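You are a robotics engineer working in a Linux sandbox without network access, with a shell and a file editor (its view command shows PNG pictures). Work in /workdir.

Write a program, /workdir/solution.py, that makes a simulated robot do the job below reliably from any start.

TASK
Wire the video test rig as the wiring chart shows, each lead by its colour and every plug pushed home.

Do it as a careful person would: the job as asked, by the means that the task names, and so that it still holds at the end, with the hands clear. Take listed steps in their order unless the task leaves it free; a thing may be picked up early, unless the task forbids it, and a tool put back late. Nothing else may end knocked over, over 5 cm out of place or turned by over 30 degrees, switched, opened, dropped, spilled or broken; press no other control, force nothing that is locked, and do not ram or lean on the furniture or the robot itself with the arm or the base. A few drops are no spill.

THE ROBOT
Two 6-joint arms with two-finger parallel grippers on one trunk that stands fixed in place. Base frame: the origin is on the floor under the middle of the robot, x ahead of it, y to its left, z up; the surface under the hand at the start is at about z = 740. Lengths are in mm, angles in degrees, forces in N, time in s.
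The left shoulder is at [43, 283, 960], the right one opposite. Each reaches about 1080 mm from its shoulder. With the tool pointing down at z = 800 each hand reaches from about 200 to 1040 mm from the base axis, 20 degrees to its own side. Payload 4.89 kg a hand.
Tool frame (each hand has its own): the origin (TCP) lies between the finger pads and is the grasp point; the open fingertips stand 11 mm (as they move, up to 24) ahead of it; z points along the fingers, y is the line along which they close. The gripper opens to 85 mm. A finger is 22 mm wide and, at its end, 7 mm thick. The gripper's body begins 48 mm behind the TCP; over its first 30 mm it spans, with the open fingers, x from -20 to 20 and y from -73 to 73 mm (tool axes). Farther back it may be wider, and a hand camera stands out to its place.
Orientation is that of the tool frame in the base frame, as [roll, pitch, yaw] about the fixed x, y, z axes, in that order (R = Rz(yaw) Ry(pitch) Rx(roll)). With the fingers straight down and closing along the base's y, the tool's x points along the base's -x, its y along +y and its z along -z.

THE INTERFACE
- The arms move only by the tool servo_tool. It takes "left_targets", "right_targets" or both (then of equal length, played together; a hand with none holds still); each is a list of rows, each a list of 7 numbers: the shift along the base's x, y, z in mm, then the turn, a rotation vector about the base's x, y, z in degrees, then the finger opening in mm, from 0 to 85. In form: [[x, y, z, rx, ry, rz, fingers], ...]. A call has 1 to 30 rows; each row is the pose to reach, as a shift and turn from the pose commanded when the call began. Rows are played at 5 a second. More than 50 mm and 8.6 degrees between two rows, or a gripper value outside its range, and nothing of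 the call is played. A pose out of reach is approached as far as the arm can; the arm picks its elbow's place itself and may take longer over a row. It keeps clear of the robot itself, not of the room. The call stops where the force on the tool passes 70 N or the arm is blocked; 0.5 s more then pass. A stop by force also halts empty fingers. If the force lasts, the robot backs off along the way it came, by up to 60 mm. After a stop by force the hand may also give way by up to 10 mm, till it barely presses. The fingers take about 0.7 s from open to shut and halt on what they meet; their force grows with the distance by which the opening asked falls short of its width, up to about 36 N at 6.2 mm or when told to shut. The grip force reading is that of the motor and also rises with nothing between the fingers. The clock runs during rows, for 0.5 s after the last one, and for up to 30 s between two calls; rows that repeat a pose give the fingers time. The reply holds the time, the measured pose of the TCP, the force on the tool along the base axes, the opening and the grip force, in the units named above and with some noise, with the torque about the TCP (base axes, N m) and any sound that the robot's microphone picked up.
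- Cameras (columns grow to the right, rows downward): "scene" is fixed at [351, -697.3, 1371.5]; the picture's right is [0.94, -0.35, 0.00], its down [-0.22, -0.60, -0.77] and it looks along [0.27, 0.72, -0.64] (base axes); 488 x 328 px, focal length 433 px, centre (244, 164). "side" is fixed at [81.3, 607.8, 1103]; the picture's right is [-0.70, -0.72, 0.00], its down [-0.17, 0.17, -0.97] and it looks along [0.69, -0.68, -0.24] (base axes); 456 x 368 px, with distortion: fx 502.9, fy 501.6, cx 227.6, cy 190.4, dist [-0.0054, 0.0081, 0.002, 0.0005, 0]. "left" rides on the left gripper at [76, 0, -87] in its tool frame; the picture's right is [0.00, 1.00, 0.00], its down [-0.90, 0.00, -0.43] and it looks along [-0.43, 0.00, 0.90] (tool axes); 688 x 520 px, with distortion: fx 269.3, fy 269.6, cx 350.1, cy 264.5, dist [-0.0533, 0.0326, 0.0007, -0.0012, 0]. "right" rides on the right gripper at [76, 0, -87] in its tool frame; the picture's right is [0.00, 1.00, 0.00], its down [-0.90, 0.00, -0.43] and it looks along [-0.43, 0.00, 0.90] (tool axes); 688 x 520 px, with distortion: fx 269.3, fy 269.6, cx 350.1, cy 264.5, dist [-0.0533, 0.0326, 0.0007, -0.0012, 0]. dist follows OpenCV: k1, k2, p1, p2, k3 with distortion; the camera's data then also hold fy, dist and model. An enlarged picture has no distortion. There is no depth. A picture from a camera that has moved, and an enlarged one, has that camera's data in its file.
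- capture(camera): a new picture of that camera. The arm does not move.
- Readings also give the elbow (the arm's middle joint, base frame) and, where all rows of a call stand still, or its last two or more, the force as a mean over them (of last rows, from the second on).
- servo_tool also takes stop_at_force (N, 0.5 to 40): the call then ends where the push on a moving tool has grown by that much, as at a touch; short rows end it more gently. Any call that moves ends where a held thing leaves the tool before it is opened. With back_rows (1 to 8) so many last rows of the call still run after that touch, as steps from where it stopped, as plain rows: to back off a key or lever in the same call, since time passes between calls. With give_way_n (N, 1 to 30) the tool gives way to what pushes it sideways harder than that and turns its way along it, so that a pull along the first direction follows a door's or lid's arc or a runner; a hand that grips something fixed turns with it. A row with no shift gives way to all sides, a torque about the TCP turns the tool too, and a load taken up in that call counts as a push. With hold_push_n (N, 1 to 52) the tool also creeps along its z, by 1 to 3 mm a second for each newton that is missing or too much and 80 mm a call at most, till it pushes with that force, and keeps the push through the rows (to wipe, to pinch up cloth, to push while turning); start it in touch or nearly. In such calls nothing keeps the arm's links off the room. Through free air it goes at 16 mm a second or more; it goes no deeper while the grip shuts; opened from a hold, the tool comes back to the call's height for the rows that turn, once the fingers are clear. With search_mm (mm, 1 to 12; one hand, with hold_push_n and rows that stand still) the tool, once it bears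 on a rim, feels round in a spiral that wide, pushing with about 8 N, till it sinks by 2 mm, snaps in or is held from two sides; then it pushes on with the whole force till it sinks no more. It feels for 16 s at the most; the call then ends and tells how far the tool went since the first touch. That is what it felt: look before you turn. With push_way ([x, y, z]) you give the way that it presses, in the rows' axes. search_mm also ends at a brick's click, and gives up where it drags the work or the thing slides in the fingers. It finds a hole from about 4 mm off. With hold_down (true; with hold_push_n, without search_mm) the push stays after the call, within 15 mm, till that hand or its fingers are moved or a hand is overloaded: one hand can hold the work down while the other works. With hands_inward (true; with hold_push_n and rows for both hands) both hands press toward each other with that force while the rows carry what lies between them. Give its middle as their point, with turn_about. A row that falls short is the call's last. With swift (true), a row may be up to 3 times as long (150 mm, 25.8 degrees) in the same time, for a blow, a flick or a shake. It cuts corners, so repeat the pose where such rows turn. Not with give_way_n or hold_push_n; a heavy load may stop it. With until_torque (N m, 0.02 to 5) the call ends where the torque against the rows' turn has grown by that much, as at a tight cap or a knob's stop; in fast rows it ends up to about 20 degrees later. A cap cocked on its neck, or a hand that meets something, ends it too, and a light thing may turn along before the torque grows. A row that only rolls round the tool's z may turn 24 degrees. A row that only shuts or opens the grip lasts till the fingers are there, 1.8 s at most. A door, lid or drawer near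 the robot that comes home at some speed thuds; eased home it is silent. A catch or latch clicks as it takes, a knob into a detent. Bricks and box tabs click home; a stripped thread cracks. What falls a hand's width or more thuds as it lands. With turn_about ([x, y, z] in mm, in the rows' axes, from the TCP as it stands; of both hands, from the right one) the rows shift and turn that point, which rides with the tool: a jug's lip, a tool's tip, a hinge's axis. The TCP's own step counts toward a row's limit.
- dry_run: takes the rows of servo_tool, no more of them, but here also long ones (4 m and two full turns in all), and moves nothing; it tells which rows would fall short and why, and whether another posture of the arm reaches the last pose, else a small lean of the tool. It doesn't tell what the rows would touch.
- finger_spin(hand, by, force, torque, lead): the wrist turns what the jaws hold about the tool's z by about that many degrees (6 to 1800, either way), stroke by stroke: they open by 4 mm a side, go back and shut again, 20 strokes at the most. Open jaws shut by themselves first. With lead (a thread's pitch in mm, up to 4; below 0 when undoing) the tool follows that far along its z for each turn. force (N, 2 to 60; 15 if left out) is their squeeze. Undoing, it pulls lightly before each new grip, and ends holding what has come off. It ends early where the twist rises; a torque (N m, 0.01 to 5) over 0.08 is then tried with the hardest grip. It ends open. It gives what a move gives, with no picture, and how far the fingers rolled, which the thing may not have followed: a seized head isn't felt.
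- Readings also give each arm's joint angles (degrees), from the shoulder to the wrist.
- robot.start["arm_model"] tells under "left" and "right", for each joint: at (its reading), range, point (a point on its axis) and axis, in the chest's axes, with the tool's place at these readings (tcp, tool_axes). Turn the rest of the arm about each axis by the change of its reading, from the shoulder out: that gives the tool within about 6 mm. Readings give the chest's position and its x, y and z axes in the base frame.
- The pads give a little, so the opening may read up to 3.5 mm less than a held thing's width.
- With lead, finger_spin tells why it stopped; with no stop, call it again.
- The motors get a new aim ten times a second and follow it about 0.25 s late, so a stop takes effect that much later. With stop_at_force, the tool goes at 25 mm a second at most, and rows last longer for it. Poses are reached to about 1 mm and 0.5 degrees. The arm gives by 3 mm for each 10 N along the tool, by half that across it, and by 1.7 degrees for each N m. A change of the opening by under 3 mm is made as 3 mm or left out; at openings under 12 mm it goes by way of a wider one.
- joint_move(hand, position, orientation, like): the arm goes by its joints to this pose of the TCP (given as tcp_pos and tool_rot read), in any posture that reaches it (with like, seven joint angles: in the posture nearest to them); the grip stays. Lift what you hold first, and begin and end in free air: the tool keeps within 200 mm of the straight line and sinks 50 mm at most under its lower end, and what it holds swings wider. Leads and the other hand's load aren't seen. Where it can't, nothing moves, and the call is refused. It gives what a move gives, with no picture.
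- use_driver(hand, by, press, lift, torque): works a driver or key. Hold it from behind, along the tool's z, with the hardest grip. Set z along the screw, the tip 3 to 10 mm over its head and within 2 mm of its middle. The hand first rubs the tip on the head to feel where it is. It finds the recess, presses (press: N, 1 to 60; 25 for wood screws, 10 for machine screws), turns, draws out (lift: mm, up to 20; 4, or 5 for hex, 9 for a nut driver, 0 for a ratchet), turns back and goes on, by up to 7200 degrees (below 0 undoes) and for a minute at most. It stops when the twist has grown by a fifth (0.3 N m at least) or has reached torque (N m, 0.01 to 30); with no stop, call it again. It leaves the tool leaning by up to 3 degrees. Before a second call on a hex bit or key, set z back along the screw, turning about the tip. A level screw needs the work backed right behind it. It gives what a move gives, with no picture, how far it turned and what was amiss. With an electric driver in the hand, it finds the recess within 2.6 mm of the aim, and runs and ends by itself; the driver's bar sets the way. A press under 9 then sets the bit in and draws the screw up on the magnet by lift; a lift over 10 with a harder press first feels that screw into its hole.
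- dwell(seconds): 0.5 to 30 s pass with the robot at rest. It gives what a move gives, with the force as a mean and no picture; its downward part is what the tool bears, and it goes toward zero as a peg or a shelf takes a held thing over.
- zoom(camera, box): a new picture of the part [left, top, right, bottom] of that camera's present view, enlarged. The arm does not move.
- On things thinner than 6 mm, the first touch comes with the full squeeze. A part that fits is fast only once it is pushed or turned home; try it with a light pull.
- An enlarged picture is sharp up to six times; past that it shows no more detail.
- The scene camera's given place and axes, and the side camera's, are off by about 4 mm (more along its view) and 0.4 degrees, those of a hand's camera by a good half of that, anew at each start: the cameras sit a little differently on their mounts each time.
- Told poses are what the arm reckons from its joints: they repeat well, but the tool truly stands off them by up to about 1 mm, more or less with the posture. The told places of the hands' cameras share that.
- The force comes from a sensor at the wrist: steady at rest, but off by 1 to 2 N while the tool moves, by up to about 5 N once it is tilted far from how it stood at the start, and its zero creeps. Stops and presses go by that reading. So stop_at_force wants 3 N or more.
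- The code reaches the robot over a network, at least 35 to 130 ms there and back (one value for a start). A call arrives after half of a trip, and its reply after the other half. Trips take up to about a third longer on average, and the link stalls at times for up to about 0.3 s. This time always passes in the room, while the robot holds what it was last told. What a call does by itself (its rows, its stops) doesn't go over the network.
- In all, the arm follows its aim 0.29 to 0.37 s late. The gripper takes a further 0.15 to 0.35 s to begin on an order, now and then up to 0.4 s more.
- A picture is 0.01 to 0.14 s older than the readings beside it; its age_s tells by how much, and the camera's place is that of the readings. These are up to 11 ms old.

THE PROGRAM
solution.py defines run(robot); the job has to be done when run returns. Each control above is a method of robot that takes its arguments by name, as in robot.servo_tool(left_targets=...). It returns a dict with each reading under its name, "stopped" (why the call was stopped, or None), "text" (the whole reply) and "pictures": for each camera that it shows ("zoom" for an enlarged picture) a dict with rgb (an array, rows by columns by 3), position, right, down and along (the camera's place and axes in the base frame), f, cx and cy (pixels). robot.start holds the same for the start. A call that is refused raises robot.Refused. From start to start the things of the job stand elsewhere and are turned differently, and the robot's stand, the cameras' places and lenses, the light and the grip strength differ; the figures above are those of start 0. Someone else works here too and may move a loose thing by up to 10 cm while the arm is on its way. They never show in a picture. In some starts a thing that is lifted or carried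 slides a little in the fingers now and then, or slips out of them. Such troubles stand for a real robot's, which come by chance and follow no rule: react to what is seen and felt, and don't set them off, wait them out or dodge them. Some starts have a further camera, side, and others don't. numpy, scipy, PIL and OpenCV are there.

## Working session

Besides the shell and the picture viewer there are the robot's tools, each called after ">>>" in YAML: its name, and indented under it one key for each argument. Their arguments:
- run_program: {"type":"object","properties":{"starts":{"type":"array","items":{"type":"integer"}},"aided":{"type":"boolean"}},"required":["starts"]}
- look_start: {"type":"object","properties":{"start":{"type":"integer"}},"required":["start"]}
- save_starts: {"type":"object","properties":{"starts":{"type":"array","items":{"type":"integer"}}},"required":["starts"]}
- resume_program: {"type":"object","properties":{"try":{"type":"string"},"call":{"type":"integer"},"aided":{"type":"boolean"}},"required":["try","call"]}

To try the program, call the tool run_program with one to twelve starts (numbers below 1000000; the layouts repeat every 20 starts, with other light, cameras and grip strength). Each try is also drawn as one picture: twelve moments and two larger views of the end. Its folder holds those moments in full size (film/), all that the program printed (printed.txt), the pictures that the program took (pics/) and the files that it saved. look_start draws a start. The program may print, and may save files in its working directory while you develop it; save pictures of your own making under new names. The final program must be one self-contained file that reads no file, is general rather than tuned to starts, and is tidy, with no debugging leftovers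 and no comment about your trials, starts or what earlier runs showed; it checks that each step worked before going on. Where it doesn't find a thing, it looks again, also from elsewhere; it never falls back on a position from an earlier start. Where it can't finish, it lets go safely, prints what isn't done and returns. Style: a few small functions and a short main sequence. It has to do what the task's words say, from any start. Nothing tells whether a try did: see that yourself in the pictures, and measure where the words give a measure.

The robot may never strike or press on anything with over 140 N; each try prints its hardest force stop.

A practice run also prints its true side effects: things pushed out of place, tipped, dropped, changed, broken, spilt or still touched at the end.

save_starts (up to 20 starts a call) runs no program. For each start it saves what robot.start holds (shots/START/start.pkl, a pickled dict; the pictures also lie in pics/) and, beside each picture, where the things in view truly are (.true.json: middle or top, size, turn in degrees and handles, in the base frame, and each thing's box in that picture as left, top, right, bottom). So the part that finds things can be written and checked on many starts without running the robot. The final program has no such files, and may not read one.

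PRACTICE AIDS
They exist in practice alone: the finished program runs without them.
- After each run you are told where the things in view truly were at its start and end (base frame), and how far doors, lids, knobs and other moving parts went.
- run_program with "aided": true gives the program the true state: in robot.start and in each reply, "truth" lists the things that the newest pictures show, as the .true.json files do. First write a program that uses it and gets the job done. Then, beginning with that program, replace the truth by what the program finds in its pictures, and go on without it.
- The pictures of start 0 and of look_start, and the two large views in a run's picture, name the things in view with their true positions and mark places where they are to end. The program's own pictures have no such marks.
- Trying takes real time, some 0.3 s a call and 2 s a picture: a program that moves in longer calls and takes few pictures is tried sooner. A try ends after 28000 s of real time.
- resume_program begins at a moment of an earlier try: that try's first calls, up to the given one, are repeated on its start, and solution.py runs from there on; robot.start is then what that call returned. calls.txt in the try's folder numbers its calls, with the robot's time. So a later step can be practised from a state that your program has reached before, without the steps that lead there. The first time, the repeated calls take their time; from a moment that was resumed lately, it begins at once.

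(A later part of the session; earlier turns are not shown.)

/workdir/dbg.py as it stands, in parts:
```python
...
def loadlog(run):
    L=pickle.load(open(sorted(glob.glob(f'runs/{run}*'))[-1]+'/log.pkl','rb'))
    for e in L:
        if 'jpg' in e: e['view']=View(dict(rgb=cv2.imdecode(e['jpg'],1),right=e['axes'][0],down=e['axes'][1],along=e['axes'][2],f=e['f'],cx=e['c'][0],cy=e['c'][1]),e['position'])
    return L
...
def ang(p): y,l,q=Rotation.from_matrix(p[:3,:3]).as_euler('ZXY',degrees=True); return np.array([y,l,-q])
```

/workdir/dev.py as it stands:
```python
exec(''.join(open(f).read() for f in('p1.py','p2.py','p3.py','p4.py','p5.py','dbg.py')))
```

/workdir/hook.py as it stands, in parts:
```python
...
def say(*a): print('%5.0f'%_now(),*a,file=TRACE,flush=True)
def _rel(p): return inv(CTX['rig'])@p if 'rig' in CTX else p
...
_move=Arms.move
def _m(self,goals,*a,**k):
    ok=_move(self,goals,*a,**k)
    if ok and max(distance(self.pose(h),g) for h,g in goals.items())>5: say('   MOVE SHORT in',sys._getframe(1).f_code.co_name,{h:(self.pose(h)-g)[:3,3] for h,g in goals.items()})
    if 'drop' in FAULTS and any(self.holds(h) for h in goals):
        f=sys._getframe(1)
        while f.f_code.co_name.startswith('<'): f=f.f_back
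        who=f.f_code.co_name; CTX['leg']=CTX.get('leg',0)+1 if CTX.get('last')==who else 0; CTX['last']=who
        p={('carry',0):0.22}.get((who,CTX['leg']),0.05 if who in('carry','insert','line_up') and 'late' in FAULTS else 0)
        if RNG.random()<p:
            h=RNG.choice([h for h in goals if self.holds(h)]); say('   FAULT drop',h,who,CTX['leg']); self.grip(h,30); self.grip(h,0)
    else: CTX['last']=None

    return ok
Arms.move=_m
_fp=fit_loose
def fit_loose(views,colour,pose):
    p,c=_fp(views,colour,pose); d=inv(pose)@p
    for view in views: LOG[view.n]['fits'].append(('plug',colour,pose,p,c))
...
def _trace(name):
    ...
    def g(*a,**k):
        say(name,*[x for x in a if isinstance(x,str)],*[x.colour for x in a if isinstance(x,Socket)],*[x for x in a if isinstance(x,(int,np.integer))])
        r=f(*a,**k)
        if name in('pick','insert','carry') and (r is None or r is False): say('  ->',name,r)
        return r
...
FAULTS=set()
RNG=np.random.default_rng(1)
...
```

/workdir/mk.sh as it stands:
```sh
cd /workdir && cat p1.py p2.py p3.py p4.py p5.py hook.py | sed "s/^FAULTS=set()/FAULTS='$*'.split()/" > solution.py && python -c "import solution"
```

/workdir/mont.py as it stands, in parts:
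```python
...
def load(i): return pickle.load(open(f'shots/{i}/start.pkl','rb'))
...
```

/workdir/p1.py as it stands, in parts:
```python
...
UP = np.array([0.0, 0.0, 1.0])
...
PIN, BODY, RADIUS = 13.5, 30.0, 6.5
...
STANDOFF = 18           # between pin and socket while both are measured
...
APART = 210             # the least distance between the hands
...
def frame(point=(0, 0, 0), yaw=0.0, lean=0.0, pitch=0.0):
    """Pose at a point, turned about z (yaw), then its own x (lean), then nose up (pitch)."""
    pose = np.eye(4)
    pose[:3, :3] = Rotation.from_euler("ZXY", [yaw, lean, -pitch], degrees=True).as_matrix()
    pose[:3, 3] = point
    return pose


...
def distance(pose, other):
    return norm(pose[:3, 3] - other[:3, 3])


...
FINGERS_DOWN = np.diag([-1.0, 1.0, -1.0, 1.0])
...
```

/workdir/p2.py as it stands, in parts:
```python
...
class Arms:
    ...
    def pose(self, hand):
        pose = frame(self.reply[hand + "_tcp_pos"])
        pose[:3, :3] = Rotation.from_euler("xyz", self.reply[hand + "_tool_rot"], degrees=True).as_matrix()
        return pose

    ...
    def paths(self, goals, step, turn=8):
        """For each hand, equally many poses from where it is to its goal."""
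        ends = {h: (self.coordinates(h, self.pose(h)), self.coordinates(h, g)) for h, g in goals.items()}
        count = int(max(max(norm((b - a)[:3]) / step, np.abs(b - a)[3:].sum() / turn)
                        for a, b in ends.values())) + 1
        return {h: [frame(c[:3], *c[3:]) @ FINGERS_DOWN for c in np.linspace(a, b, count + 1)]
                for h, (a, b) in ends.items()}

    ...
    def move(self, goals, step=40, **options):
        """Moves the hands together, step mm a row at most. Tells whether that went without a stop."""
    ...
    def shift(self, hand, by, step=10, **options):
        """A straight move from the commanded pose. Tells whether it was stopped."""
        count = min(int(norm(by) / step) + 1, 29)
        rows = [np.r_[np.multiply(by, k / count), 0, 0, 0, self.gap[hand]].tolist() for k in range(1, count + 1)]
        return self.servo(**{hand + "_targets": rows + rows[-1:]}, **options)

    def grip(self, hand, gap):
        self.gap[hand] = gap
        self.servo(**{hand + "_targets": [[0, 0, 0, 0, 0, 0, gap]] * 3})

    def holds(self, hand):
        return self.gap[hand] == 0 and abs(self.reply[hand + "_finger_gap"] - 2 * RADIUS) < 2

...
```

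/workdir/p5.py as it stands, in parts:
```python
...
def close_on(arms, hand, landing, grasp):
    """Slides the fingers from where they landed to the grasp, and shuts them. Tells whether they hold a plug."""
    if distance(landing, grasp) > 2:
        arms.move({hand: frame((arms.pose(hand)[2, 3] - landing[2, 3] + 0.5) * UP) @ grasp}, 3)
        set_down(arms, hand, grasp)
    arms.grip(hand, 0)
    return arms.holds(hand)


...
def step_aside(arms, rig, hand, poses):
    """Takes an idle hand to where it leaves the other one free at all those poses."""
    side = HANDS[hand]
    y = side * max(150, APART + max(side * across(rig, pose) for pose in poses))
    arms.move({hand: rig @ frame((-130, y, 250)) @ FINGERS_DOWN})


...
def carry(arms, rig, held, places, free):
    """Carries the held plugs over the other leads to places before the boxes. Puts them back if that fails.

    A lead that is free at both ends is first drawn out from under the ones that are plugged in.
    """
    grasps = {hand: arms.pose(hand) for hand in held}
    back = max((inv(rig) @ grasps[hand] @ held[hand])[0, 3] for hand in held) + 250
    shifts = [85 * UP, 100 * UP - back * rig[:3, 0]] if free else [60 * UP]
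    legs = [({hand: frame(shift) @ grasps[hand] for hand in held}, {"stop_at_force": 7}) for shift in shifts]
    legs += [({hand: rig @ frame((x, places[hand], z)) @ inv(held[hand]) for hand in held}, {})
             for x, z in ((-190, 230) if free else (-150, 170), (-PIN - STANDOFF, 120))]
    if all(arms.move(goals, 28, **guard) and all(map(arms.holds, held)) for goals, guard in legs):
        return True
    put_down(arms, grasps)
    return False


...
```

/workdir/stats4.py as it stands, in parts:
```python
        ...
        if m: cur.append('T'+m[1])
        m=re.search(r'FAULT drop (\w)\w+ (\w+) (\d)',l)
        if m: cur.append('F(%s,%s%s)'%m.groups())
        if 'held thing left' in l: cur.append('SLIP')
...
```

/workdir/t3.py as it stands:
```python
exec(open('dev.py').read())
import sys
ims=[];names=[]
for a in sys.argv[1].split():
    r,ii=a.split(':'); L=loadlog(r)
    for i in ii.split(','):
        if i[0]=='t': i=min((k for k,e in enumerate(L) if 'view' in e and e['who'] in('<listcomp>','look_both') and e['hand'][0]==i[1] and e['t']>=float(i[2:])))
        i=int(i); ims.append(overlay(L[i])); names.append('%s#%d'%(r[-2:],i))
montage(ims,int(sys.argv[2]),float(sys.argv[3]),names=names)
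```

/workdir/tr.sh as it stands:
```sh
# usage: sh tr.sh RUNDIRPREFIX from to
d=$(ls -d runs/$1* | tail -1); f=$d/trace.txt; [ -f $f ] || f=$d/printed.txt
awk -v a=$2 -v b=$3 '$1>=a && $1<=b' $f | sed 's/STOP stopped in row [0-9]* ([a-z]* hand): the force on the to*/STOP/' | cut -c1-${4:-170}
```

```bash
cd /workdir; python - <<'E'
def sub(f,a,b):
    s=open(f).read(); assert s.count(a)==1,(f,a,s.count(a)); open(f,'w').write(s.replace(a,b))
sub('p5.py','''    back = max((inv(rig) @ grasps[hand] @ held[hand])[0, 3] for hand in held) + 250
    shifts = [85 * UP, 100 * UP - back * rig[:3, 0]] if free else [60 * UP]
    legs = [({hand: frame(shift) @ grasps[hand] for hand in held}, {"stop_at_force": 7}) for shift in shifts]
    legs += [({hand: rig @ frame((x, places[hand], z)) @ inv(held[hand]) for hand in held}, {})
             for x, z in ((-190, 230) if free else (-150, 170), (-PIN - STANDOFF, 120))]
    if all(arms.move(goals, 28, **guard) and all(map(arms.holds, held)) for goals, guard in legs):
''','''    legs = [{hand: frame(60 * UP) @ tool for hand, tool in grasps.items()}]
    if free:
        legs += [{hand: frame(180 * UP - (195 + (inv(rig) @ tool)[0, 3]) * rig[:3, 0]) @ tool
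                  for hand, tool in grasps.items()}]
    legs += [{hand: rig @ frame((x, places[hand], z)) @ inv(held[hand]) for hand in held}
             for x, z in ((-110, 190), (-PIN - STANDOFF, 120))]
    if all(arms.move(goals, 28, stop_at_force=7) and all(map(arms.holds, held)) for goals in legs):
''')
sub('p5.py','''            arms.grip(hand, 0)
            arms.shift(hand, 2 * UP - 70 * rig[:3, 0], 4, stop_at_force=6)
''','''            arms.shift(hand, 2 * UP)
            arms.grip(hand, 0)
            arms.shift(hand, 5 * UP - 70 * rig[:3, 0], 4, stop_at_force=7)
''')
sub('p5.py','y = side * max(150, APART + max(','y = side * max(250, APART + 80 + max(')
s=open('hook.py').read()
a=s.index("def _m(self"); b=s.index("Arms.move=_m")
s=s[:a]+'''def _m(self,goals,*a,**k):
    if 'drop' in FAULTS and any(self.holds(h) for h in goals):
        f=sys._getframe(1)
        while f.f_code.co_name.startswith('<'): f=f.f_back
        who=f.f_code.co_name; CTX['leg']=CTX.get('leg',0)+1 if CTX.get('last')==who else 0; CTX['last']=who
        p={('carry',0):0.14,('carry',1):0.2}.get((who,CTX['leg']),0.05 if who in('carry','insert','line_up') and 'late' in FAULTS else 0)
        if RNG.random()<p and CTX.get('drops',0)<3 and CTX.get('dropped')!=CTX.get('colour'):
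            CTX['drops']=CTX.get('drops',0)+1; CTX['dropped']=CTX.get('colour')
            fr=RNG.uniform(0.5 if CTX['leg']==0 else 0.1,1); P=self.paths(goals,3)
            _move(self,{h:p[int(fr*(len(p)-1))] for h,p in P.items()},*a,**k)
            h=RNG.choice([h for h in goals if self.holds(h)]); say('   FAULT drop',h,who,CTX['leg'],'%.1f'%fr,_rel(self.pose(h))[:3,3]); self.grip(h,17); self.grip(h,0)
            return False
    else: CTX['last']=None
    ok=_move(self,goals,*a,**k)
    if ok and max(distance(self.pose(h),g) for h,g in goals.items())>5: say('   MOVE SHORT in',sys._getframe(1).f_code.co_name,{h:(self.pose(h)-g)[:3,3] for h,g in goals.items()})
    return ok
'''+s[b:]
s=s.replace("        r=f(*a,**k)\n        if name in","        if name=='wire': CTX['colour']=a[-1]\n        r=f(*a,**k)\n        if name in")
open('hook.py','w').write(s)
sub('stats4.py',r'''r'FAULT drop (\w)\w+ (\w+) (\d)',l)
        if m: cur.append('F(%s,%s%s)'%m.groups())''',r'''r'FAULT drop (\w)\w+ (\w+) (\d) ?(\S*)',l)
        if m: cur.append('F(%s,%s%s %s)'%m.groups())''')
E
sh mk.sh drop
```

```text
(no output)
```

>>> run_program:
  starts: [50,52,53,54,55,56,57,58,59,60]
  aided: true

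```text
start 50: the program ran to its end; ended at 1176 s after 569 calls; force stops 0; side effects: none; picture: runs/018_start50/film.png
truly, at the start (base frame, mm): video lead middle [703.0, 68.0, 753.0]; jack plug middle [542.0, 235.0, 756.0], turned -24.0 degrees; jack plug middle [863.0, -100.0, 756.0], turned 30.0 degrees; audio lead middle [781.0, -59.0, 753.0]; jack plug middle [620.0, 108.0, 756.0], turned -26.0 degrees; jack plug middle [942.0, -226.0, 756.0], turned -4.0 degrees; video lead middle [666.0, 16.0, 753.0]; jack plug middle [505.0, 183.0, 756.0], turned -26.0 degrees; jack plug middle [827.0, -151.0, 756.0], turned -4.0 degrees; video lead middle [727.0, -92.0, 753.0]; jack plug middle [566.0, 75.0, 756.0], turned -23.0 degrees; jack plug middle [888.0, -259.0, 756.0], turned 19.0 degrees; audio lead middle [609.0, -14.0, 753.0]; jack plug middle [448.0, 153.0, 756.0], turned 5.0 degrees; jack plug middle [770.0, -181.0, 756.0], turned 25.0 degrees; video lead middle [690.0, -144.0, 753.0]
truly, at the end (base frame, mm): video lead middle [698.0, -58.0, 769.0]; jack plug middle [727.0, 83.0, 792.0], turned 119.0 degrees; jack plug middle [841.0, -36.0, 792.0], turned 144.0 degrees; audio lead middle [535.0, 108.0, 770.0]; jack plug middle [589.0, 227.0, 792.0], turned 5.0 degrees; jack plug middle [661.0, 152.0, 792.0], turned -75.0 degrees; video lead middle [845.0, -214.0, 771.0]; jack plug middle [894.0, -91.0, 792.0], turned -46.0 degrees; jack plug middle [971.0, -171.0, 792.0], turned -105.0 degrees; video lead middle [697.0, -40.0, 778.0]; jack plug middle [683.0, 129.0, 792.0], turned 79.0 degrees; jack plug middle [863.0, -59.0, 792.0], turned -162.0 degrees; audio lead middle [509.0, 135.0, 772.0]; jack plug middle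 [559.0, 258.0, 792.0], turned -56.0 degrees; jack plug middle [638.0, 175.0, 792.0], turned 5.0 degrees; video lead middle [684.0, -47.0, 770.0]
snapped 14 max gap 1.2

start 52: the program ran to its end; ended at 1073 s after 521 calls; force stops 0; side effects: none; picture: runs/018_start52/film.png
truly, at the start (base frame, mm): video lead middle [674.0, 40.0, 753.0]; jack plug middle [673.0, 272.0, 756.0], turned -68.0 degrees; jack plug middle [674.0, -192.0, 756.0], turned -14.0 degrees; audio lead middle [643.0, -106.0, 753.0]; jack plug middle [642.0, 126.0, 756.0], turned -69.0 degrees; jack plug middle [643.0, -338.0, 756.0], turned -47.0 degrees; video lead middle [611.0, 28.0, 753.0]; jack plug middle [611.0, 260.0, 756.0], turned -69.0 degrees; jack plug middle [612.0, -204.0, 756.0], turned -47.0 degrees; video lead middle [581.0, -92.0, 753.0]; jack plug middle [580.0, 140.0, 756.0], turned -67.0 degrees; jack plug middle [581.0, -324.0, 756.0], turned -25.0 degrees; audio lead middle [550.0, 46.0, 753.0]; jack plug middle [549.0, 278.0, 756.0], turned -39.0 degrees; jack plug middle [550.0, -186.0, 756.0], turned -18.0 degrees; video lead middle [519.0, -104.0, 753.0]
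truly, at the end (base frame, mm): video lead middle [584.0, -47.0, 769.0]; jack plug middle [702.0, 35.0, 792.0], turned 77.0 degrees; jack plug middle [702.0, -131.0, 792.0], turned 97.0 degrees; audio lead middle [581.0, 183.0, 770.0]; jack plug middle [702.0, 233.0, 792.0], turned 72.0 degrees; jack plug middle [702.0, 131.0, 792.0], turned 141.0 degrees; video lead middle [583.0, -262.0, 769.0]; jack plug middle [702.0, -206.0, 792.0], turned 75.0 degrees; jack plug middle [703.0, -318.0, 792.0], turned 118.0 degrees; video lead middle [595.0, -33.0, 778.0]; jack plug middle [702.0, 99.0, 792.0], turned 72.0 degrees; jack plug middle [702.0, -162.0, 792.0], turned 102.0 degrees; audio lead middle [580.0, 222.0, 772.0]; jack plug middle [701.0, 277.0, 792.0], turned 102.0 degrees; jack plug middle [702.0, 163.0, 792.0], turned -33.0 degrees; video lead middle [581.0, -30.0, 770.0]
snapped 14 max gap 1.4

start 53: the program ran to its end; ended at 1187 s after 574 calls; force stops 0; side effects: none; picture: runs/018_start53/film.png
truly, at the start (base frame, mm): video lead middle [690.0, 94.0, 753.0]; jack plug middle [697.0, 326.0, 756.0], turned -70.0 degrees; jack plug middle [682.0, -138.0, 756.0], turned -16.0 degrees; audio lead middle [654.0, -51.0, 753.0]; jack plug middle [662.0, 181.0, 756.0], turned -71.0 degrees; jack plug middle [647.0, -283.0, 756.0], turned -49.0 degrees; video lead middle [627.0, 84.0, 753.0]; jack plug middle [635.0, 316.0, 756.0], turned -71.0 degrees; jack plug middle [620.0, -148.0, 756.0], turned -49.0 degrees; video lead middle [593.0, -35.0, 753.0]; jack plug middle [600.0, 197.0, 756.0], turned -69.0 degrees; jack plug middle [585.0, -267.0, 756.0], turned -27.0 degrees; audio lead middle [566.0, 104.0, 753.0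]; jack plug middle [574.0, 336.0, 756.0], turned -41.0 degrees; jack plug middle [558.0, -128.0, 756.0], turned -20.0 degrees; video lead middle [530.0, -45.0, 753.0]
truly, at the end (base frame, mm): video lead middle [524.0, 210.0, 753.0]; jack plug middle [598.0, 317.0, 756.0], turned -99.0 degrees; jack plug middle [608.0, 19.0, 756.0], turned -160.0 degrees; audio lead middle [602.0, 240.0, 770.0]; jack plug middle [724.0, 286.0, 792.0], turned -85.0 degrees; jack plug middle [721.0, 183.0, 792.0], turned -113.0 degrees; video lead middle [588.0, -203.0, 770.0]; jack plug middle [710.0, -153.0, 792.0], turned 41.0 degrees; jack plug middle [706.0, -265.0, 792.0], turned 113.0 degrees; video lead middle [609.0, 24.0, 776.0]; jack plug middle [720.0, 151.0, 792.0], turned -11.0 degrees; jack plug middle [711.0, -109.0, 792.0], turned -114.0 degrees; audio lead middle [603.0, 276.0, 773.0]; jack plug middle [726.0, 330.0, 792.0], turned 105.0 degrees; jack plug middle [722.0, 215.0, 792.0], turned 28.0 degrees; video lead middle [599.0, 35.0, 769.0]
snapped 12 max gap inf
Not done: one blue plug is not home in its socket.
Not done: one blue plug is not home in its socket.

start 54: the program ran to its end; ended at 949 s after 473 calls; force stops 0; side effects: none; picture: runs/018_start54/film.png
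truly, at the start (base frame, mm): video lead middle [741.0, -6.0, 753.0]; jack plug middle [738.0, 226.0, 756.0], turned -67.0 degrees; jack plug middle [743.0, -238.0, 756.0], turned -13.0 degrees; audio lead middle [711.0, -153.0, 753.0]; jack plug middle [708.0, 79.0, 756.0], turned -69.0 degrees; jack plug middle [714.0, -385.0, 756.0], turned -47.0 degrees; video lead middle [679.0, -19.0, 753.0]; jack plug middle [676.0, 213.0, 756.0], turned -69.0 degrees; jack plug middle [681.0, -251.0, 756.0], turned -47.0 degrees; video lead middle [649.0, -139.0, 753.0]; jack plug middle [646.0, 92.0, 756.0], turned -66.0 degrees; jack plug middle [652.0, -372.0, 756.0], turned -24.0 degrees; audio lead middle [617.0, -2.0, 753.0]; jack plug middle [614.0, 230.0, 756.0], turned -39.0 degrees; jack plug middle [619.0, -234.0, 756.0], turned -18.0 degrees; video lead middle [587.0, -152.0, 753.0]
truly, at the end (base frame, mm): video lead middle [651.0, -95.0, 769.0]; jack plug middle [769.0, -12.0, 792.0], turned 52.0 degrees; jack plug middle [771.0, -176.0, 792.0], turned 108.0 degrees; audio lead middle [647.0, 136.0, 770.0]; jack plug middle [767.0, 187.0, 792.0], turned -44.0 degrees; jack plug middle [768.0, 84.0, 792.0], turned -108.0 degrees; video lead middle [652.0, -308.0, 770.0]; jack plug middle [772.0, -252.0, 792.0], turned -87.0 degrees; jack plug middle [773.0, -364.0, 792.0], turned -112.0 degrees; video lead middle [663.0, -80.0, 778.0]; jack plug middle [768.0, 52.0, 792.0], turned -3.0 degrees; jack plug middle [771.0, -208.0, 792.0], turned 125.0 degrees; audio lead middle [646.0, 174.0, 771.0]; jack plug middle [766.0, 231.0, 792.0], turned 151.0 degrees; jack plug middle [768.0, 116.0, 792.0], turned 19.0 degrees; video lead middle [649.0, -77.0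, 770.0]
snapped 14 max gap 0.6

start 55: the program ran to its end; ended at 1301 s after 640 calls; force stops 0; side effects: none; picture: runs/018_start55/film.png
truly, at the start (base frame, mm): video lead middle [689.0, 3.0, 753.0]; jack plug middle [695.0, 235.0, 756.0], turned -149.0 degrees; jack plug middle [683.0, -229.0, 756.0], turned 5.0 degrees; audio lead middle [654.0, -142.0, 753.0]; jack plug middle [660.0, 90.0, 756.0], turned -143.0 degrees; jack plug middle [649.0, -374.0, 756.0], turned 11.0 degrees; video lead middle [627.0, -7.0, 753.0]; jack plug middle [633.0, 224.0, 756.0], turned -142.0 degrees; jack plug middle [621.0, -239.0, 756.0], turned 9.0 degrees; video lead middle [593.0, -127.0, 753.0]; jack plug middle [599.0, 105.0, 756.0], turned -140.0 degrees; jack plug middle [587.0, -359.0, 756.0], turned 9.0 degrees; audio lead middle [565.0, 12.0, 753.0]; jack plug middle [571.0, 244.0, 756.0], turned -135.0 degrees; jack plug middle [560.0, -220.0, 756.0], turned 8.0 degrees; video lead middle [531.0, -137.0, 753.0]
truly, at the end (base frame, mm): video lead middle [590.0, -63.0, 780.0]; jack plug middle [578.0, 34.0, 758.0], turned 164.0 degrees; jack plug middle [563.0, -74.0, 757.0], turned -5.0 degrees; audio lead middle [632.0, 79.0, 779.0]; jack plug middle [722.0, 194.0, 792.0], turned -90.0 degrees; jack plug middle [720.0, 92.0, 792.0], turned 92.0 degrees; video lead middle [628.0, -237.0, 775.0]; jack plug middle [711.0, -243.0, 792.0], turned 86.0 degrees; jack plug middle [709.0, -355.0, 792.0], turned -126.0 degrees; video lead middle [630.0, -44.0, 781.0]; jack plug middle [719.0, 60.0, 792.0], turned 61.0 degrees; jack plug middle [712.0, -200.0, 792.0], turned 107.0 degrees; audio lead middle [601.0, 187.0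, 771.0]; jack plug middle [723.0, 238.0, 792.0], turned 81.0 degrees; jack plug middle [720.0, 124.0, 792.0], turned -14.0 degrees; video lead middle [596.0, -62.0, 767.0]
snapped 12 max gap inf
Not done: one blue plug is not home in its socket.
Not done: one blue plug is not home in its socket.

start 56: the program ran to its end; ended at 934 s after 429 calls; force stops 0; side effects: none; picture: runs/018_start56/film.png
truly, at the start (base frame, mm): video lead middle [692.0, 98.0, 753.0]; jack plug middle [692.0, 330.0, 756.0], turned -59.0 degrees; jack plug middle [692.0, -134.0, 756.0], turned -20.0 degrees; audio lead middle [661.0, -48.0, 753.0]; jack plug middle [661.0, 184.0, 756.0], turned -62.0 degrees; jack plug middle [661.0, -280.0, 756.0], turned -53.0 degrees; video lead middle [630.0, 86.0, 753.0]; jack plug middle [630.0, 318.0, 756.0], turned -62.0 degrees; jack plug middle [630.0, -146.0, 756.0], turned -53.0 degrees; video lead middle [599.0, -34.0, 753.0]; jack plug middle [599.0, 198.0, 756.0], turned -63.0 degrees; jack plug middle [599.0, -266.0, 756.0], turned -32.0 degrees; audio lead middle [568.0, 104.0, 753.0]; jack plug middle [568.0, 336.0, 756.0], turned -40.0 degrees; jack plug middle [568.0, -128.0, 756.0], turned -24.0 degrees; video lead middle [537.0, -46.0, 753.0]
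truly, at the end (base frame, mm): video lead middle [602.0, 11.0, 769.0]; jack plug middle [720.0, 92.0, 792.0], turned 73.0 degrees; jack plug middle [720.0, -72.0, 792.0], turned 99.0 degrees; audio lead middle [599.0, 241.0, 770.0]; jack plug middle [720.0, 291.0, 792.0], turned 80.0 degrees; jack plug middle [720.0, 188.0, 792.0], turned 109.0 degrees; video lead middle [600.0, -202.0, 770.0]; jack plug middle [720.0, -148.0, 792.0], turned -17.0 degrees; jack plug middle [720.0, -260.0, 792.0], turned -108.0 degrees; video lead middle [613.0, 25.0, 778.0]; jack plug middle [720.0, 156.0, 792.0], turned -6.0 degrees; jack plug middle [720.0, -104.0, 792.0], turned -112.0 degrees; audio lead middle [599.0, 279.0, 772.0]; jack plug middle [719.0, 335.0, 792.0], turned 157.0 degrees; jack plug middle [720.0, 220.0, 792.0], turned 24.0 degrees; video lead middle [599.0, 28.0, 770.0]
snapped 14 max gap 1.3

start 57: the program ran to its end; ended at 1102 s after 538 calls; force stops 0; side effects: none; picture: runs/018_start57/film.png
truly, at the start (base frame, mm): video lead middle [692.0, 98.0, 753.0]; jack plug middle [692.0, 330.0, 756.0], turned -59.0 degrees; jack plug middle [692.0, -134.0, 756.0], turned -20.0 degrees; audio lead middle [661.0, -48.0, 753.0]; jack plug middle [661.0, 184.0, 756.0], turned -62.0 degrees; jack plug middle [661.0, -280.0, 756.0], turned -53.0 degrees; video lead middle [630.0, 86.0, 753.0]; jack plug middle [630.0, 318.0, 756.0], turned -62.0 degrees; jack plug middle [630.0, -146.0, 756.0], turned -53.0 degrees; video lead middle [599.0, -34.0, 753.0]; jack plug middle [599.0, 198.0, 756.0], turned -63.0 degrees; jack plug middle [599.0, -266.0, 756.0], turned -32.0 degrees; audio lead middle [568.0, 104.0, 753.0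]; jack plug middle [568.0, 336.0, 756.0], turned -40.0 degrees; jack plug middle [568.0, -128.0, 756.0], turned -24.0 degrees; video lead middle [537.0, -46.0, 753.0]
truly, at the end (base frame, mm): video lead middle [602.0, 11.0, 769.0]; jack plug middle [720.0, 93.0, 792.0], turned 73.0 degrees; jack plug middle [721.0, -72.0, 792.0], turned 118.0 degrees; audio lead middle [600.0, 241.0, 770.0]; jack plug middle [721.0, 291.0, 792.0], turned 23.0 degrees; jack plug middle [720.0, 188.0, 792.0], turned 127.0 degrees; video lead middle [600.0, -202.0, 770.0]; jack plug middle [721.0, -148.0, 792.0], turned 41.0 degrees; jack plug middle [721.0, -260.0, 792.0], turned -131.0 degrees; video lead middle [613.0, 26.0, 778.0]; jack plug middle [720.0, 156.0, 792.0], turned -69.0 degrees; jack plug middle [721.0, -104.0, 792.0], turned -149.0 degrees; audio lead middle [599.0, 280.0, 772.0]; jack plug middle [721.0, 335.0, 792.0], turned 114.0 degrees; jack plug middle [721.0, 221.0, 792.0], turned 61.0 degrees; video lead middle [599.0, 29.0, 770.0]
snapped 14 max gap 0.2

start 58: the program ran to its end; ended at 802 s after 401 calls; force stops 0; side effects: none; picture: runs/018_start58/film.png
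truly, at the start (base frame, mm): video lead middle [692.0, 98.0, 753.0]; jack plug middle [692.0, 330.0, 756.0], turned -59.0 degrees; jack plug middle [692.0, -134.0, 756.0], turned -20.0 degrees; audio lead middle [661.0, -48.0, 753.0]; jack plug middle [661.0, 184.0, 756.0], turned -62.0 degrees; jack plug middle [661.0, -280.0, 756.0], turned -53.0 degrees; video lead middle [630.0, 86.0, 753.0]; jack plug middle [630.0, 318.0, 756.0], turned -62.0 degrees; jack plug middle [630.0, -146.0, 756.0], turned -53.0 degrees; video lead middle [599.0, -34.0, 753.0]; jack plug middle [599.0, 198.0, 756.0], turned -63.0 degrees; jack plug middle [599.0, -266.0, 756.0], turned -32.0 degrees; audio lead middle [568.0, 104.0, 753.0]; jack plug middle [568.0, 336.0, 756.0], turned -40.0 degrees; jack plug middle [568.0, -128.0, 756.0], turned -24.0 degrees; video lead middle [537.0, -46.0, 753.0]
truly, at the end (base frame, mm): video lead middle [602.0, 11.0, 769.0]; jack plug middle [720.0, 92.0, 792.0], turned 41.0 degrees; jack plug middle [720.0, -72.0, 792.0], turned 111.0 degrees; audio lead middle [600.0, 241.0, 770.0]; jack plug middle [720.0, 291.0, 792.0], turned 76.0 degrees; jack plug middle [720.0, 188.0, 792.0], turned 152.0 degrees; video lead middle [600.0, -203.0, 770.0]; jack plug middle [720.0, -148.0, 792.0], turned 48.0 degrees; jack plug middle [720.0, -260.0, 792.0], turned 126.0 degrees; video lead middle [613.0, 26.0, 778.0]; jack plug middle [720.0, 156.0, 792.0], turned -42.0 degrees; jack plug middle [720.0, -104.0, 792.0], turned 150.0 degrees; audio lead middle [599.0, 280.0, 772.0]; jack plug middle [720.0, 335.0, 792.0], turned 95.0 degrees; jack plug middle [720.0, 220.0, 792.0], turned -23.0 degrees; video lead middle [599.0, 28.0, 770.0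]
snapped 14 max gap -0.1

start 59: the program ran to its end; ended at 1709 s after 808 calls; force stops 0; side effects: none; picture: runs/018_start59/film.png
truly, at the start (base frame, mm): video lead middle [692.0, 98.0, 753.0]; jack plug middle [692.0, 330.0, 756.0], turned -59.0 degrees; jack plug middle [692.0, -134.0, 756.0], turned -20.0 degrees; audio lead middle [661.0, -48.0, 753.0]; jack plug middle [661.0, 184.0, 756.0], turned -62.0 degrees; jack plug middle [661.0, -280.0, 756.0], turned -53.0 degrees; video lead middle [630.0, 86.0, 753.0]; jack plug middle [630.0, 318.0, 756.0], turned -62.0 degrees; jack plug middle [630.0, -146.0, 756.0], turned -53.0 degrees; video lead middle [599.0, -34.0, 753.0]; jack plug middle [599.0, 198.0, 756.0], turned -63.0 degrees; jack plug middle [599.0, -266.0, 756.0], turned -32.0 degrees; audio lead middle [568.0, 104.0, 753.0]; jack plug middle [568.0, 336.0, 756.0], turned -40.0 degrees; jack plug middle [568.0, -128.0, 756.0], turned -24.0 degrees; video lead middle [537.0, -46.0, 753.0]
truly, at the end (base frame, mm): video lead middle [647.0, 101.0, 753.0]; jack plug middle [664.0, 333.0, 756.0], turned -3.0 degrees; jack plug middle [638.0, -131.0, 756.0], turned 180.0 degrees; audio lead middle [600.0, 242.0, 770.0]; jack plug middle [720.0, 291.0, 792.0], turned -89.0 degrees; jack plug middle [720.0, 188.0, 792.0], turned -106.0 degrees; video lead middle [630.0, 86.0, 753.0]; jack plug middle [632.0, 318.0, 756.0], turned -176.0 degrees; jack plug middle [624.0, -146.0, 756.0], turned -179.0 degrees; video lead middle [613.0, 25.0, 777.0]; jack plug middle [720.0, 156.0, 792.0], turned 5.0 degrees; jack plug middle [720.0, -104.0, 792.0], turned 147.0 degrees; audio lead middle [599.0, 280.0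, 772.0]; jack plug middle [720.0, 335.0, 792.0], turned -95.0 degrees; jack plug middle [720.0, 221.0, 792.0], turned 31.0 degrees; video lead middle [599.0, 29.0, 769.0]
snapped 10 max gap inf
Not done: one blue plug is not home in its socket.
Not done: one blue plug is not home in its socket.
Not done: one purple plug is not home in its socket.
Not done: one purple plug is not home in its socket.

start 60: the program ran to its end; ended at 899 s after 430 calls; force stops 0; side effects: none; picture: runs/018_start60/film.png
truly, at the start (base frame, mm): video lead middle [742.0, 48.0, 753.0]; jack plug middle [742.0, 280.0, 756.0], turned -59.0 degrees; jack plug middle [742.0, -184.0, 756.0], turned -20.0 degrees; audio lead middle [711.0, -98.0, 753.0]; jack plug middle [711.0, 134.0, 756.0], turned -62.0 degrees; jack plug middle [711.0, -330.0, 756.0], turned -53.0 degrees; video lead middle [680.0, 36.0, 753.0]; jack plug middle [680.0, 268.0, 756.0], turned -62.0 degrees; jack plug middle [680.0, -196.0, 756.0], turned -53.0 degrees; video lead middle [649.0, -84.0, 753.0]; jack plug middle [649.0, 148.0, 756.0], turned -63.0 degrees; jack plug middle [649.0, -316.0, 756.0], turned -32.0 degrees; audio lead middle [618.0, 54.0, 753.0]; jack plug middle [618.0, 286.0, 756.0], turned -40.0 degrees; jack plug middle [618.0, -178.0, 756.0], turned -24.0 degrees; video lead middle [587.0, -96.0, 753.0]
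truly, at the end (base frame, mm): video lead middle [652.0, -39.0, 769.0]; jack plug middle [770.0, 42.0, 792.0], turned 80.0 degrees; jack plug middle [770.0, -122.0, 792.0], turned 106.0 degrees; audio lead middle [650.0, 191.0, 770.0]; jack plug middle [771.0, 241.0, 792.0], turned 80.0 degrees; jack plug middle [770.0, 138.0, 792.0], turned -166.0 degrees; video lead middle [650.0, -253.0, 770.0]; jack plug middle [770.0, -198.0, 792.0], turned -19.0 degrees; jack plug middle [770.0, -310.0, 792.0], turned -126.0 degrees; video lead middle [663.0, -24.0, 778.0]; jack plug middle [770.0, 106.0, 792.0], turned -8.0 degrees; jack plug middle [770.0, -154.0, 792.0], turned -118.0 degrees; audio lead middle [649.0, 230.0, 772.0]; jack plug middle [770.0, 285.0, 792.0], turned 157.0 degrees; jack plug middle [770.0, 170.0, 792.0], turned 37.0 degrees; video lead middle [650.0, -21.0, 770.0]
snapped 14 max gap 0.4
```

```bash
cd /workdir; python stats4.py 018 420
```

```text
018_start50
    241 green: T241 !pick T281 @-225,303,7/92 !pick T329 @-226,303,8/93 !pick T377 @-227,303,8/93 !pick T425 @-228,303,6/94 @-228,-187,5/-90 * *
    536 red: T536 F(r,carry0 1.0) !carry T601 @-130,176,7/93 @-137,-309,7/-91 * *
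    702 orange: T702 F(l,carry1 0.2) !carry T773 @-124,145,9/86 @-72,-330,8/-87 * *
    883 purple: T883 F(l,carry1 0.8) !carry T958 @-183,245,8/75 @-94,-204,6/-57 * *
018_start52
    138 yellow: T138 pull F(l,carry0 0.9) !carry T203 @-195,153,5/88 @-192,-330,6/-82 * *
    494 orange: T494 F(l,carry1 0.2) !carry T564 @-124,147,5/88 !pick T604 @-124,147,5/88 !pick T644 @-124,147,5/88 !pick T684 @-124,147,6/88 @-68,-330,5/-84 * *
    794 purple: T794 F(l,carry0 0.6) !carry T862 @-107,280,5/88 @-103,-198,7/-77 * *
018_start53
    36 blue: T36 F(r,carry0 0.6) !carry T109 @-65,305,5/90 @-66,-183,7/-89 !pick T171 @-66,305,6/91 @-66,-183,7/-90 !pick T230 @-68,306,5/91 @-66,-183,7/-90 !pick T287 @-69,305,6/91 @-66,-183,8/-91 !pick T345 @-70,305,6/91 @-66,-183,5/-91 !pick T403 @-70,305,4/91 @-66,-184,6/-91 !pick T462 @-71,306,5/91 @-67,-183,6/-92 !pick
    507 yellow: T507 F(l,carry1 0.7) !carry T580 @-202,124,6/89 @-195,-336,8/-82 * *
018_start54
    33 blue: T33 F(l,carry0 1.0) !carry T106 @-64,300,7/91 @-67,-185,7/-89 * *
    492 orange: T492 F(r,carry1 0.6) !carry T564 @-62,148,7/34 @-140,-260,5/-64 * *
    775 white: T775 F(l,carry0 0.9) !carry T840 @-165,308,7/89 @-164,-180,5/-85 * *
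018_start55
    36 blue: T36 F(l,carry1 0.7) !carry T118 @-149,275,5/89 !pick T160 @-149,275,6/89 !pick T203 @-149,275,6/89 !pick T246 @-149,275,5/89 !pick T288 @-149,275,4/89 !pick T330 @-149,275,6/89 !pick T372 @-149,275,5/89 !pick
    500 green: T500 F(l,carry1 0.1) !carry T568 @-223,299,7/90 @-229,-191,6/-91 * *
    671 red: T671 !pick T704 @-134,176,5/90 @-135,-316,6/-90 * *
    806 orange: T806 !pick T838 @-71,162,7/90 @-71,-330,6/-83 !insert * T970 @-104,255,11/13 F(l,carry0 0.9) !carry T1014 @-104,262,11/15 *
018_start56
    36 blue: T36 F(r,carry0 0.8) !carry T114 @-65,308,6/98 @-62,-179,7/-89 * *
    230 yellow: T230 F(l,carry0 0.7) !carry T299 @-195,154,6/89 @-194,-330,7/-84 * *
018_start57
    34 blue: T34 !pick T96 @-67,304,6/91 @-60,-186,5/-96 * *
    202 yellow: T202 SLIP !carry T263 @-195,163,5/87 @-193,-324,6/-88 * *
    367 green: T367 F(l,carry1 0.3) !carry T433 @-219,295,7/90 @-225,-194,4/-90 * *
    539 red: T539 F(r,carry1 0.9) !carry T610 @-122,183,6/53 @-197,-270,7/-97 * *
    708 orange: T708 F(l,carry1 0.5) !carry T778 @-151,121,7/74 @-67,-335,5/-89 * *
018_start58
    137 yellow: T137 F(l,carry1 0.4) !carry T204 @-193,156,7/84 @-196,-329,8/-91 * *
018_start59
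    35 blue: T35 F(r,carry1 0.2) !carry T114 @-66,304,5/90 @-92,-179,7/-89 !pick T174 @-66,305,8/91 @-92,-179,8/-90 !pick T233 @-67,306,6/91 @-92,-180,9/-90 !pick T292 @-67,306,7/90 @-92,-181,7/-90 !pick T351 @-68,306,5/90 @-92,-181,6/-90 !pick T410 @-68,307,7/90 @-92,-181,7/-90 !pick T468 @-68,307,6/90 @-92,-181,7/-89 !pick
    617 green: T617 F(l,carry0 0.8) !carry T683 @-224,294,6/90 @-225,-191,6/-90 * *
    787 red: T787 F(r,carry1 0.6) !carry T858 @-124,182,6/66 @-164,-269,8/-71 * *
    959 orange: T959 !pick T992 @-66,159,5/88 !pick T1032 @-67,159,6/88 @-68,-332,7/-83 * *
    1149 purple: T1149 !pick T1200 @-100,293,7/91 @-105,-196,6/-92 !pick T1258 @-99,293,7/92 @-106,-196,6/-92 !pick T1315 @-99,293,7/92 @-106,-196,6/-92 !pick T1372 @-99,293,6/93 @-106,-196,6/-92 !pick T1432 @-100,293,8/94 @-106,-196,7/-92 !pick T1493 @-100,293,8/94 @-106,-196,6/-92 !pick T1553 @-100,294,8/94 @-106,-196,6/-92 !pick
018_start60
    141 yellow: T141 F(r,carry1 0.9) !carry T211 @-188,165,8/64 @-196,-292,7/-102 * *
    317 green: T317 F(r,carry1 0.3) !carry T385 @-225,300,7/89 @-217,-182,6/-91 * *
```

```bash
cd /workdir; f() { sh tr.sh $1 $2 $3 150 | grep -v "again\|take"; echo; }; f 018_start50 241 281; f 018_start57 34 96; f 018_start53 109 171; f 018_start55 118 160; f 018_start59 114 174; f 018_start52 564 604; f 018_start50 425 460
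```

```text
  241 wire green
  247 pick green left
  249    #119,121 plug green c0.50 a[90.2 -0.  -0.8] at [-223.7  303.2    6.8]
  249    plan [-21.9   0. ] [ 0. 14.] clear 99.0 cords 5.1 | [-21.9   0. ] [ 0. 14.] clear 99.0 cords 5.1 |
  253    MOVE SHORT in <genexpr> {'left': array([-138.3,   16.6,   63.3])}
  256    MOVE SHORT in <genexpr> {'left': array([-125. ,    8.8,  125.7])}
  264    set_down l [-229.5  287.8   34.2] F[-0.5  0.1  0. ] g22.1 STOP
  268   -> pick None

   34 wire blue
   42 pick blue left
   44    #22,24 plug blue c0.54 a[90.4 -0.  -1.2] at [-41.8 305.9   6.5]
   44    plan [-17.    8.2] [-16.   0.] clear 5.9 cords 99.0 | [-21.9  25.4] [-3. 14.] clear 5.1 cords 99.0 |
   53    set_down l [-49.2 289.6  27.3] F[-0.5  0.   1.3] g21.8 STOP
   56    set_down l [-67.2 283.6  26.9] F[0. 0. 1.] g21.8 STOP
   58 pick blue right
   60    #31,33 plug blue c0.55 a[-89.7   0.   -1. ] at [ -39.  -186.6    5.2]
   60    plan [-17.   -8.2] [16.  0.] clear 3.0 cords 1.5 | [-22.2 -28.4] [ 3. 14.] clear 5.9 cords -2.9 |
   70    set_down r [ -45.9 -169.4   27. ] F[-1.  -0.1  0.1] g21.4 STOP
   72    close_on r [ -64.4 -164.7   32. ] F[ 7.3  0.5 10.7] g23.0 
   72    MOVE SHORT in close_on {'right': array([ 3.1, -0.3,  5.7])}
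   73    set_down r [ -65.6 -164.5   32.6] F[0.7 2.1 3. ] g21.8 STOP
   75    close_on r [ -65.3 -163.9   37.3] F[ 0.7  1.6 12.3] g0.0 
   79   -> pick None

  124 pick blue left
  125    #60,62 plug blue c0.46 a[90.5 -0.  -1.5] at [-64.8 304.6   5.3]
  125    plan [-17.    0.9] [-2.  0.] clear 2.8 cords 14.7 | [-22.1   1.4] [-3. 14.] clear 4.0 cords 8.2 |
  135    set_down l [-65.4 287.4  24.5] F[-0.2 -0.4  1. ] g22.0 STOP
  137    set_down l [-66.  282.7  26.8] F[0.2 0.5 0.4] g22.0 STOP
  139 pick blue right
  141    #69,71 plug blue c0.50 a[-89.3  -0.   -0.1] at [ -65.8 -183.     7.1]
  141    plan [-22.  -1.] [ 2. 14.] clear 4.5 cords -1.2 | [-22.1  -1.4] [ 3. 14.] clear 6.2 cords -1.3 |
  150    set_down r [ -67.1 -159.7   30.8] F[ 0.2 -1.   2.3] g22.0 STOP
  154   -> pick None

  132 pick blue left
  133    #61,63 plug blue c0.43 a[88.9 -0.  -0.7] at [-148.7  275.1    5.1]
  133    plan [-16.9   0. ] [ 0. 14.] clear 82.6 cords -2.0 | [-21.9   0. ] [ 0. 14.] clear 82.7 cords -3.0 |
  143    set_down l [-148.8  257.8   30. ] F[1.3 0.2 3.6] g22.0 STOP
  146   -> pick None

  128 pick blue left
  130    #61,63 plug blue c0.53 a[90.4  0.  -1.9] at [-65.8 304.3   5.4]
  130    plan [-22.   1.] [-2. 14.] clear 3.5 cords 6.7 | [-22.1   1.4] [-3. 14.] clear 5.0 cords 6.3 |
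  140    set_down l [-66.3 282.2  26.5] F[0.1 0.6 2. ] g21.5 STOP
  142 pick blue right
  144    #68,70 plug blue c0.50 a[-89.4  -0.    1.6] at [ -92.  -178.9    7. ]
  144    plan [-21.9   0. ] [ 0. 14.] clear 26.9 cords -3.7 | [-21.9   0. ] [ 0. 14.] clear 26.9 cords -3.7 |
  153    set_down r [ -91.5 -155.3   33.1] F[0.  1.6 2.1] g21.8 STOP
  156   -> pick None

  577 pick orange left
  579    #277,279 plug orange c0.48 a[87.6 -0.  -1.3] at [-124.3  146.8    5.3]
  579    plan [-16.9   0. ] [ 0. 14.] clear 35.2 cords -3.0 | [-21.9   0. ] [ 0. 14.] clear 35.9 cords -3.7 |
  588    set_down l [-124.5  128.4   29.7] F[-0.2 -0.8  0.9] g21.9 STOP
  591   -> pick None

  439 pick green left
  441    #207,209 plug green c0.49 a[94.3  0.  -0.2] at [-228.   302.8    6.1]
  441    plan [-21.9   0. ] [ 0. 14.] clear 99.0 cords 3.1 | [-21.9   0. ] [ 0. 14.] clear 99.0 cords 3.1 |
  444    MOVE SHORT in <genexpr> {'left': array([-131.2,    5.9,   63.6])}
  447    MOVE SHORT in <genexpr> {'left': array([-116.4,   -2.4,  125.9])}
  456    set_down l [-227.   282.7   24.3] F[-0.3  0.2  0.7] g22.1 STOP
  458 pick green right
  460    #218,220 plug green c0.52 a[-90.2   0.   -1. ] at [-227.6 -187.4    5.3]
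  460    plan [-21.9  -0. ] [ 0. 14.] clear 99.0 cords 5.1 | [-21.9  -0. ] [ 0. 14.] clear 99.0 cords 5.1 |
```

```bash
cd /workdir; cat > t2.py <<'E'
exec(open('dev.py').read())
import sys
L=loadlog(sys.argv[1]); rig=[e for e in L if e['who']=='rig'][0]['rig']; print(rig[:3,3])
for e in L:
    if e['who']=='servo' and float(sys.argv[2])<e['t']<float(sys.argv[3]): print(round(e['t'],1),e['by'],*[(h,t[:3,3].round(),ang(t@FINGERS_DOWN).round()) for h,t in e['tool'].items()],e['stop'] and e['stop'][:60])
E
python t2.py 018_start50 241 270; for s in 53 55 59; do awk '$2>100 && $2<120' runs/018_start$s/calls.txt | head -14 | tr '\n' ';'; echo; done; python - <<'E'
import pickle
s=pickle.load(open('/workdir/shots/10/start.pkl','rb')); m=s['arm_model']['left']; print(m['range'],m['point'][0])
E
```

```text
[773.46  50.59 749.7 ]
241.3 let_go ('left', array([725.,  36., 919.]), array([44., -0., 13.])) None
243.2 look_both ('left', array([584., 131., 999.]), array([44.,  0., -5.])) ('right', array([ 848., -141., 1000.]), array([44.,  0., -5.])) None
247.3 take ('left', array([356., 144., 946.]), array([140.,  -0.,  -0.])) ('right', array([ 778., -288.,  946.]), array([-50.,  -0.,  -0.])) None
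248.9 locate ('left', array([295.,  92., 946.]), array([140.,  -0.,  -0.])) None
251.0 pick ('left', array([296.,  92., 946.]), array([140.,  -0.,   0.])) None
251.9 pick ('left', array([297.,  94., 946.]), array([141.,   0.,  -0.])) None
252.8 pick ('left', array([297.,  94., 946.]), array([141.,   0.,  -0.])) None
253.7 pick ('left', array([298.,  95., 946.]), array([141.,   1.,  -0.])) None
254.6 pick ('left', array([299.,  96., 946.]), array([141.,   1.,  -0.])) None
255.5 pick ('left', array([300.,  97., 945.]), array([142.,   1.,  -0.])) None
264.3 set_down ('left', array([408.,  97., 784.]), array([142.,   0.,   0.])) stopped in row 29 (left hand): the force on the tool changed
265.6 let_go ('left', array([408.,  97., 785.]), array([142.,   1.,  -0.])) None
267.5 let_go ('left', array([408.,  98., 894.]), array([142.,   1.,  -0.])) None
53 109.2 s servo_tool;54 109.2 s zoom;55 109.3 s zoom;56 119.5 s servo_tool;57 119.6 s zoom;58 119.7 s zoom;
48 100.9 s servo_tool;49 102.6 s servo_tool;50 104.5 s servo_tool;51 108.2 s servo_tool;52 108.3 s zoom;53 108.3 s zoom;54 117.6 s servo_tool;55 117.7 s zoom;56 117.8 s zoom;
50 100.5 s servo_tool;51 104.3 s servo_tool;52 104.3 s zoom;53 104.4 s zoom;54 114.2 s servo_tool;55 114.3 s zoom;56 114.3 s zoom;
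[[-170.0, 170.0], [-95.0, 112.0], [0.0, 0.0], [2.0, 164.0], [-66.0, 273.0], [-170.0, 170.0], [-175.0, 175.0]] [60.0, 420.0, 0.0]
```

```bash
cd /workdir; python - <<'E'
import pickle,numpy as np
np.set_printoptions(precision=2,suppress=True,linewidth=200)
for k in 0,10,5:
  s=pickle.load(open(f'/workdir/shots/{k}/start.pkl','rb'))
  for h in 'left','right':
    m=s['arm_model'][h]; print(k,h,s[h+'_joint angles'],s[h+'_tcp_pos'],s[h+'_tool_rot'],m['point'][0],m['axis'][0],m['axis'][6],m['point'][6],s['chest position'])
E
```

```text
0 left [7.2, 9.2, 0.0, 82.6, 91.8, 90.0, 7.2] [598.8, 216.8, 1125.5] [-180.0, 0.0, 180.0] [60.0, 420.0, 0.0] [0.0, 0.0, -1.0] [-0.0002, 0.0004, 1.0] [598.7, 216.7, 307.3] [0.0, 0.0, 960.1]
0 right [-0.9, 22.0, 0.0, 82.0, 104.1, 90.0, -0.9] [701.8, -296.6, 1017.8] [-180.0, 0.1, -180.0] [60.0, -420.0, 0.0] [0.0, 0.0, 1.0] [0.0015, -0.0006, -1.0] [701.6, -296.4, 199.7] [0.0, 0.0, 960.1]
10 left [9.0, -0.6, 0.0, 95.4, 94.8, 89.9, 9.1] [519.3, 211.7, 1110.3] [-179.9, 0.0, -179.9] [60.0, 420.0, 0.0] [0.0, 0.0, -1.0] [-0.0001, 0.0013, 1.0] [519.3, 211.6, 292.4] [0.1, -0.0, 960.1]
10 right [-3.3, 1.2, 0.0, 94.8, 96.0, 90.0, -3.3] [565.6, -315.0, 1102.2] [-180.0, 0.0, -180.0] [60.0, -420.0, 0.0] [0.0, 0.0, 1.0] [0.0002, 0.0002, -1.0] [565.5, -315.0, 284.2] [0.1, -0.0, 960.1]
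5 left [2.0, 4.4, 0.0, 88.0, 92.3, 90.0, 2.0] [578.8, 267.1, 1125.5] [-180.0, 0.0, 180.0] [60.0, 420.0, 0.0] [0.0, 0.0, -1.0] [0.0006, 0.0004, 1.0] [579.0, 267.4, 307.5] [0.0, 0.0, 959.8]
5 right [5.8, 19.9, 0.0, 79.3, 99.2, 89.9, 5.9] [674.5, -222.5, 1055.1] [179.9, 0.0, 179.9] [60.0, -420.0, 0.0] [0.0, 0.0, 1.0] [0.0, 0.0016, -1.0] [674.6, -222.7, 237.1] [0.0, 0.0, 959.8]
```

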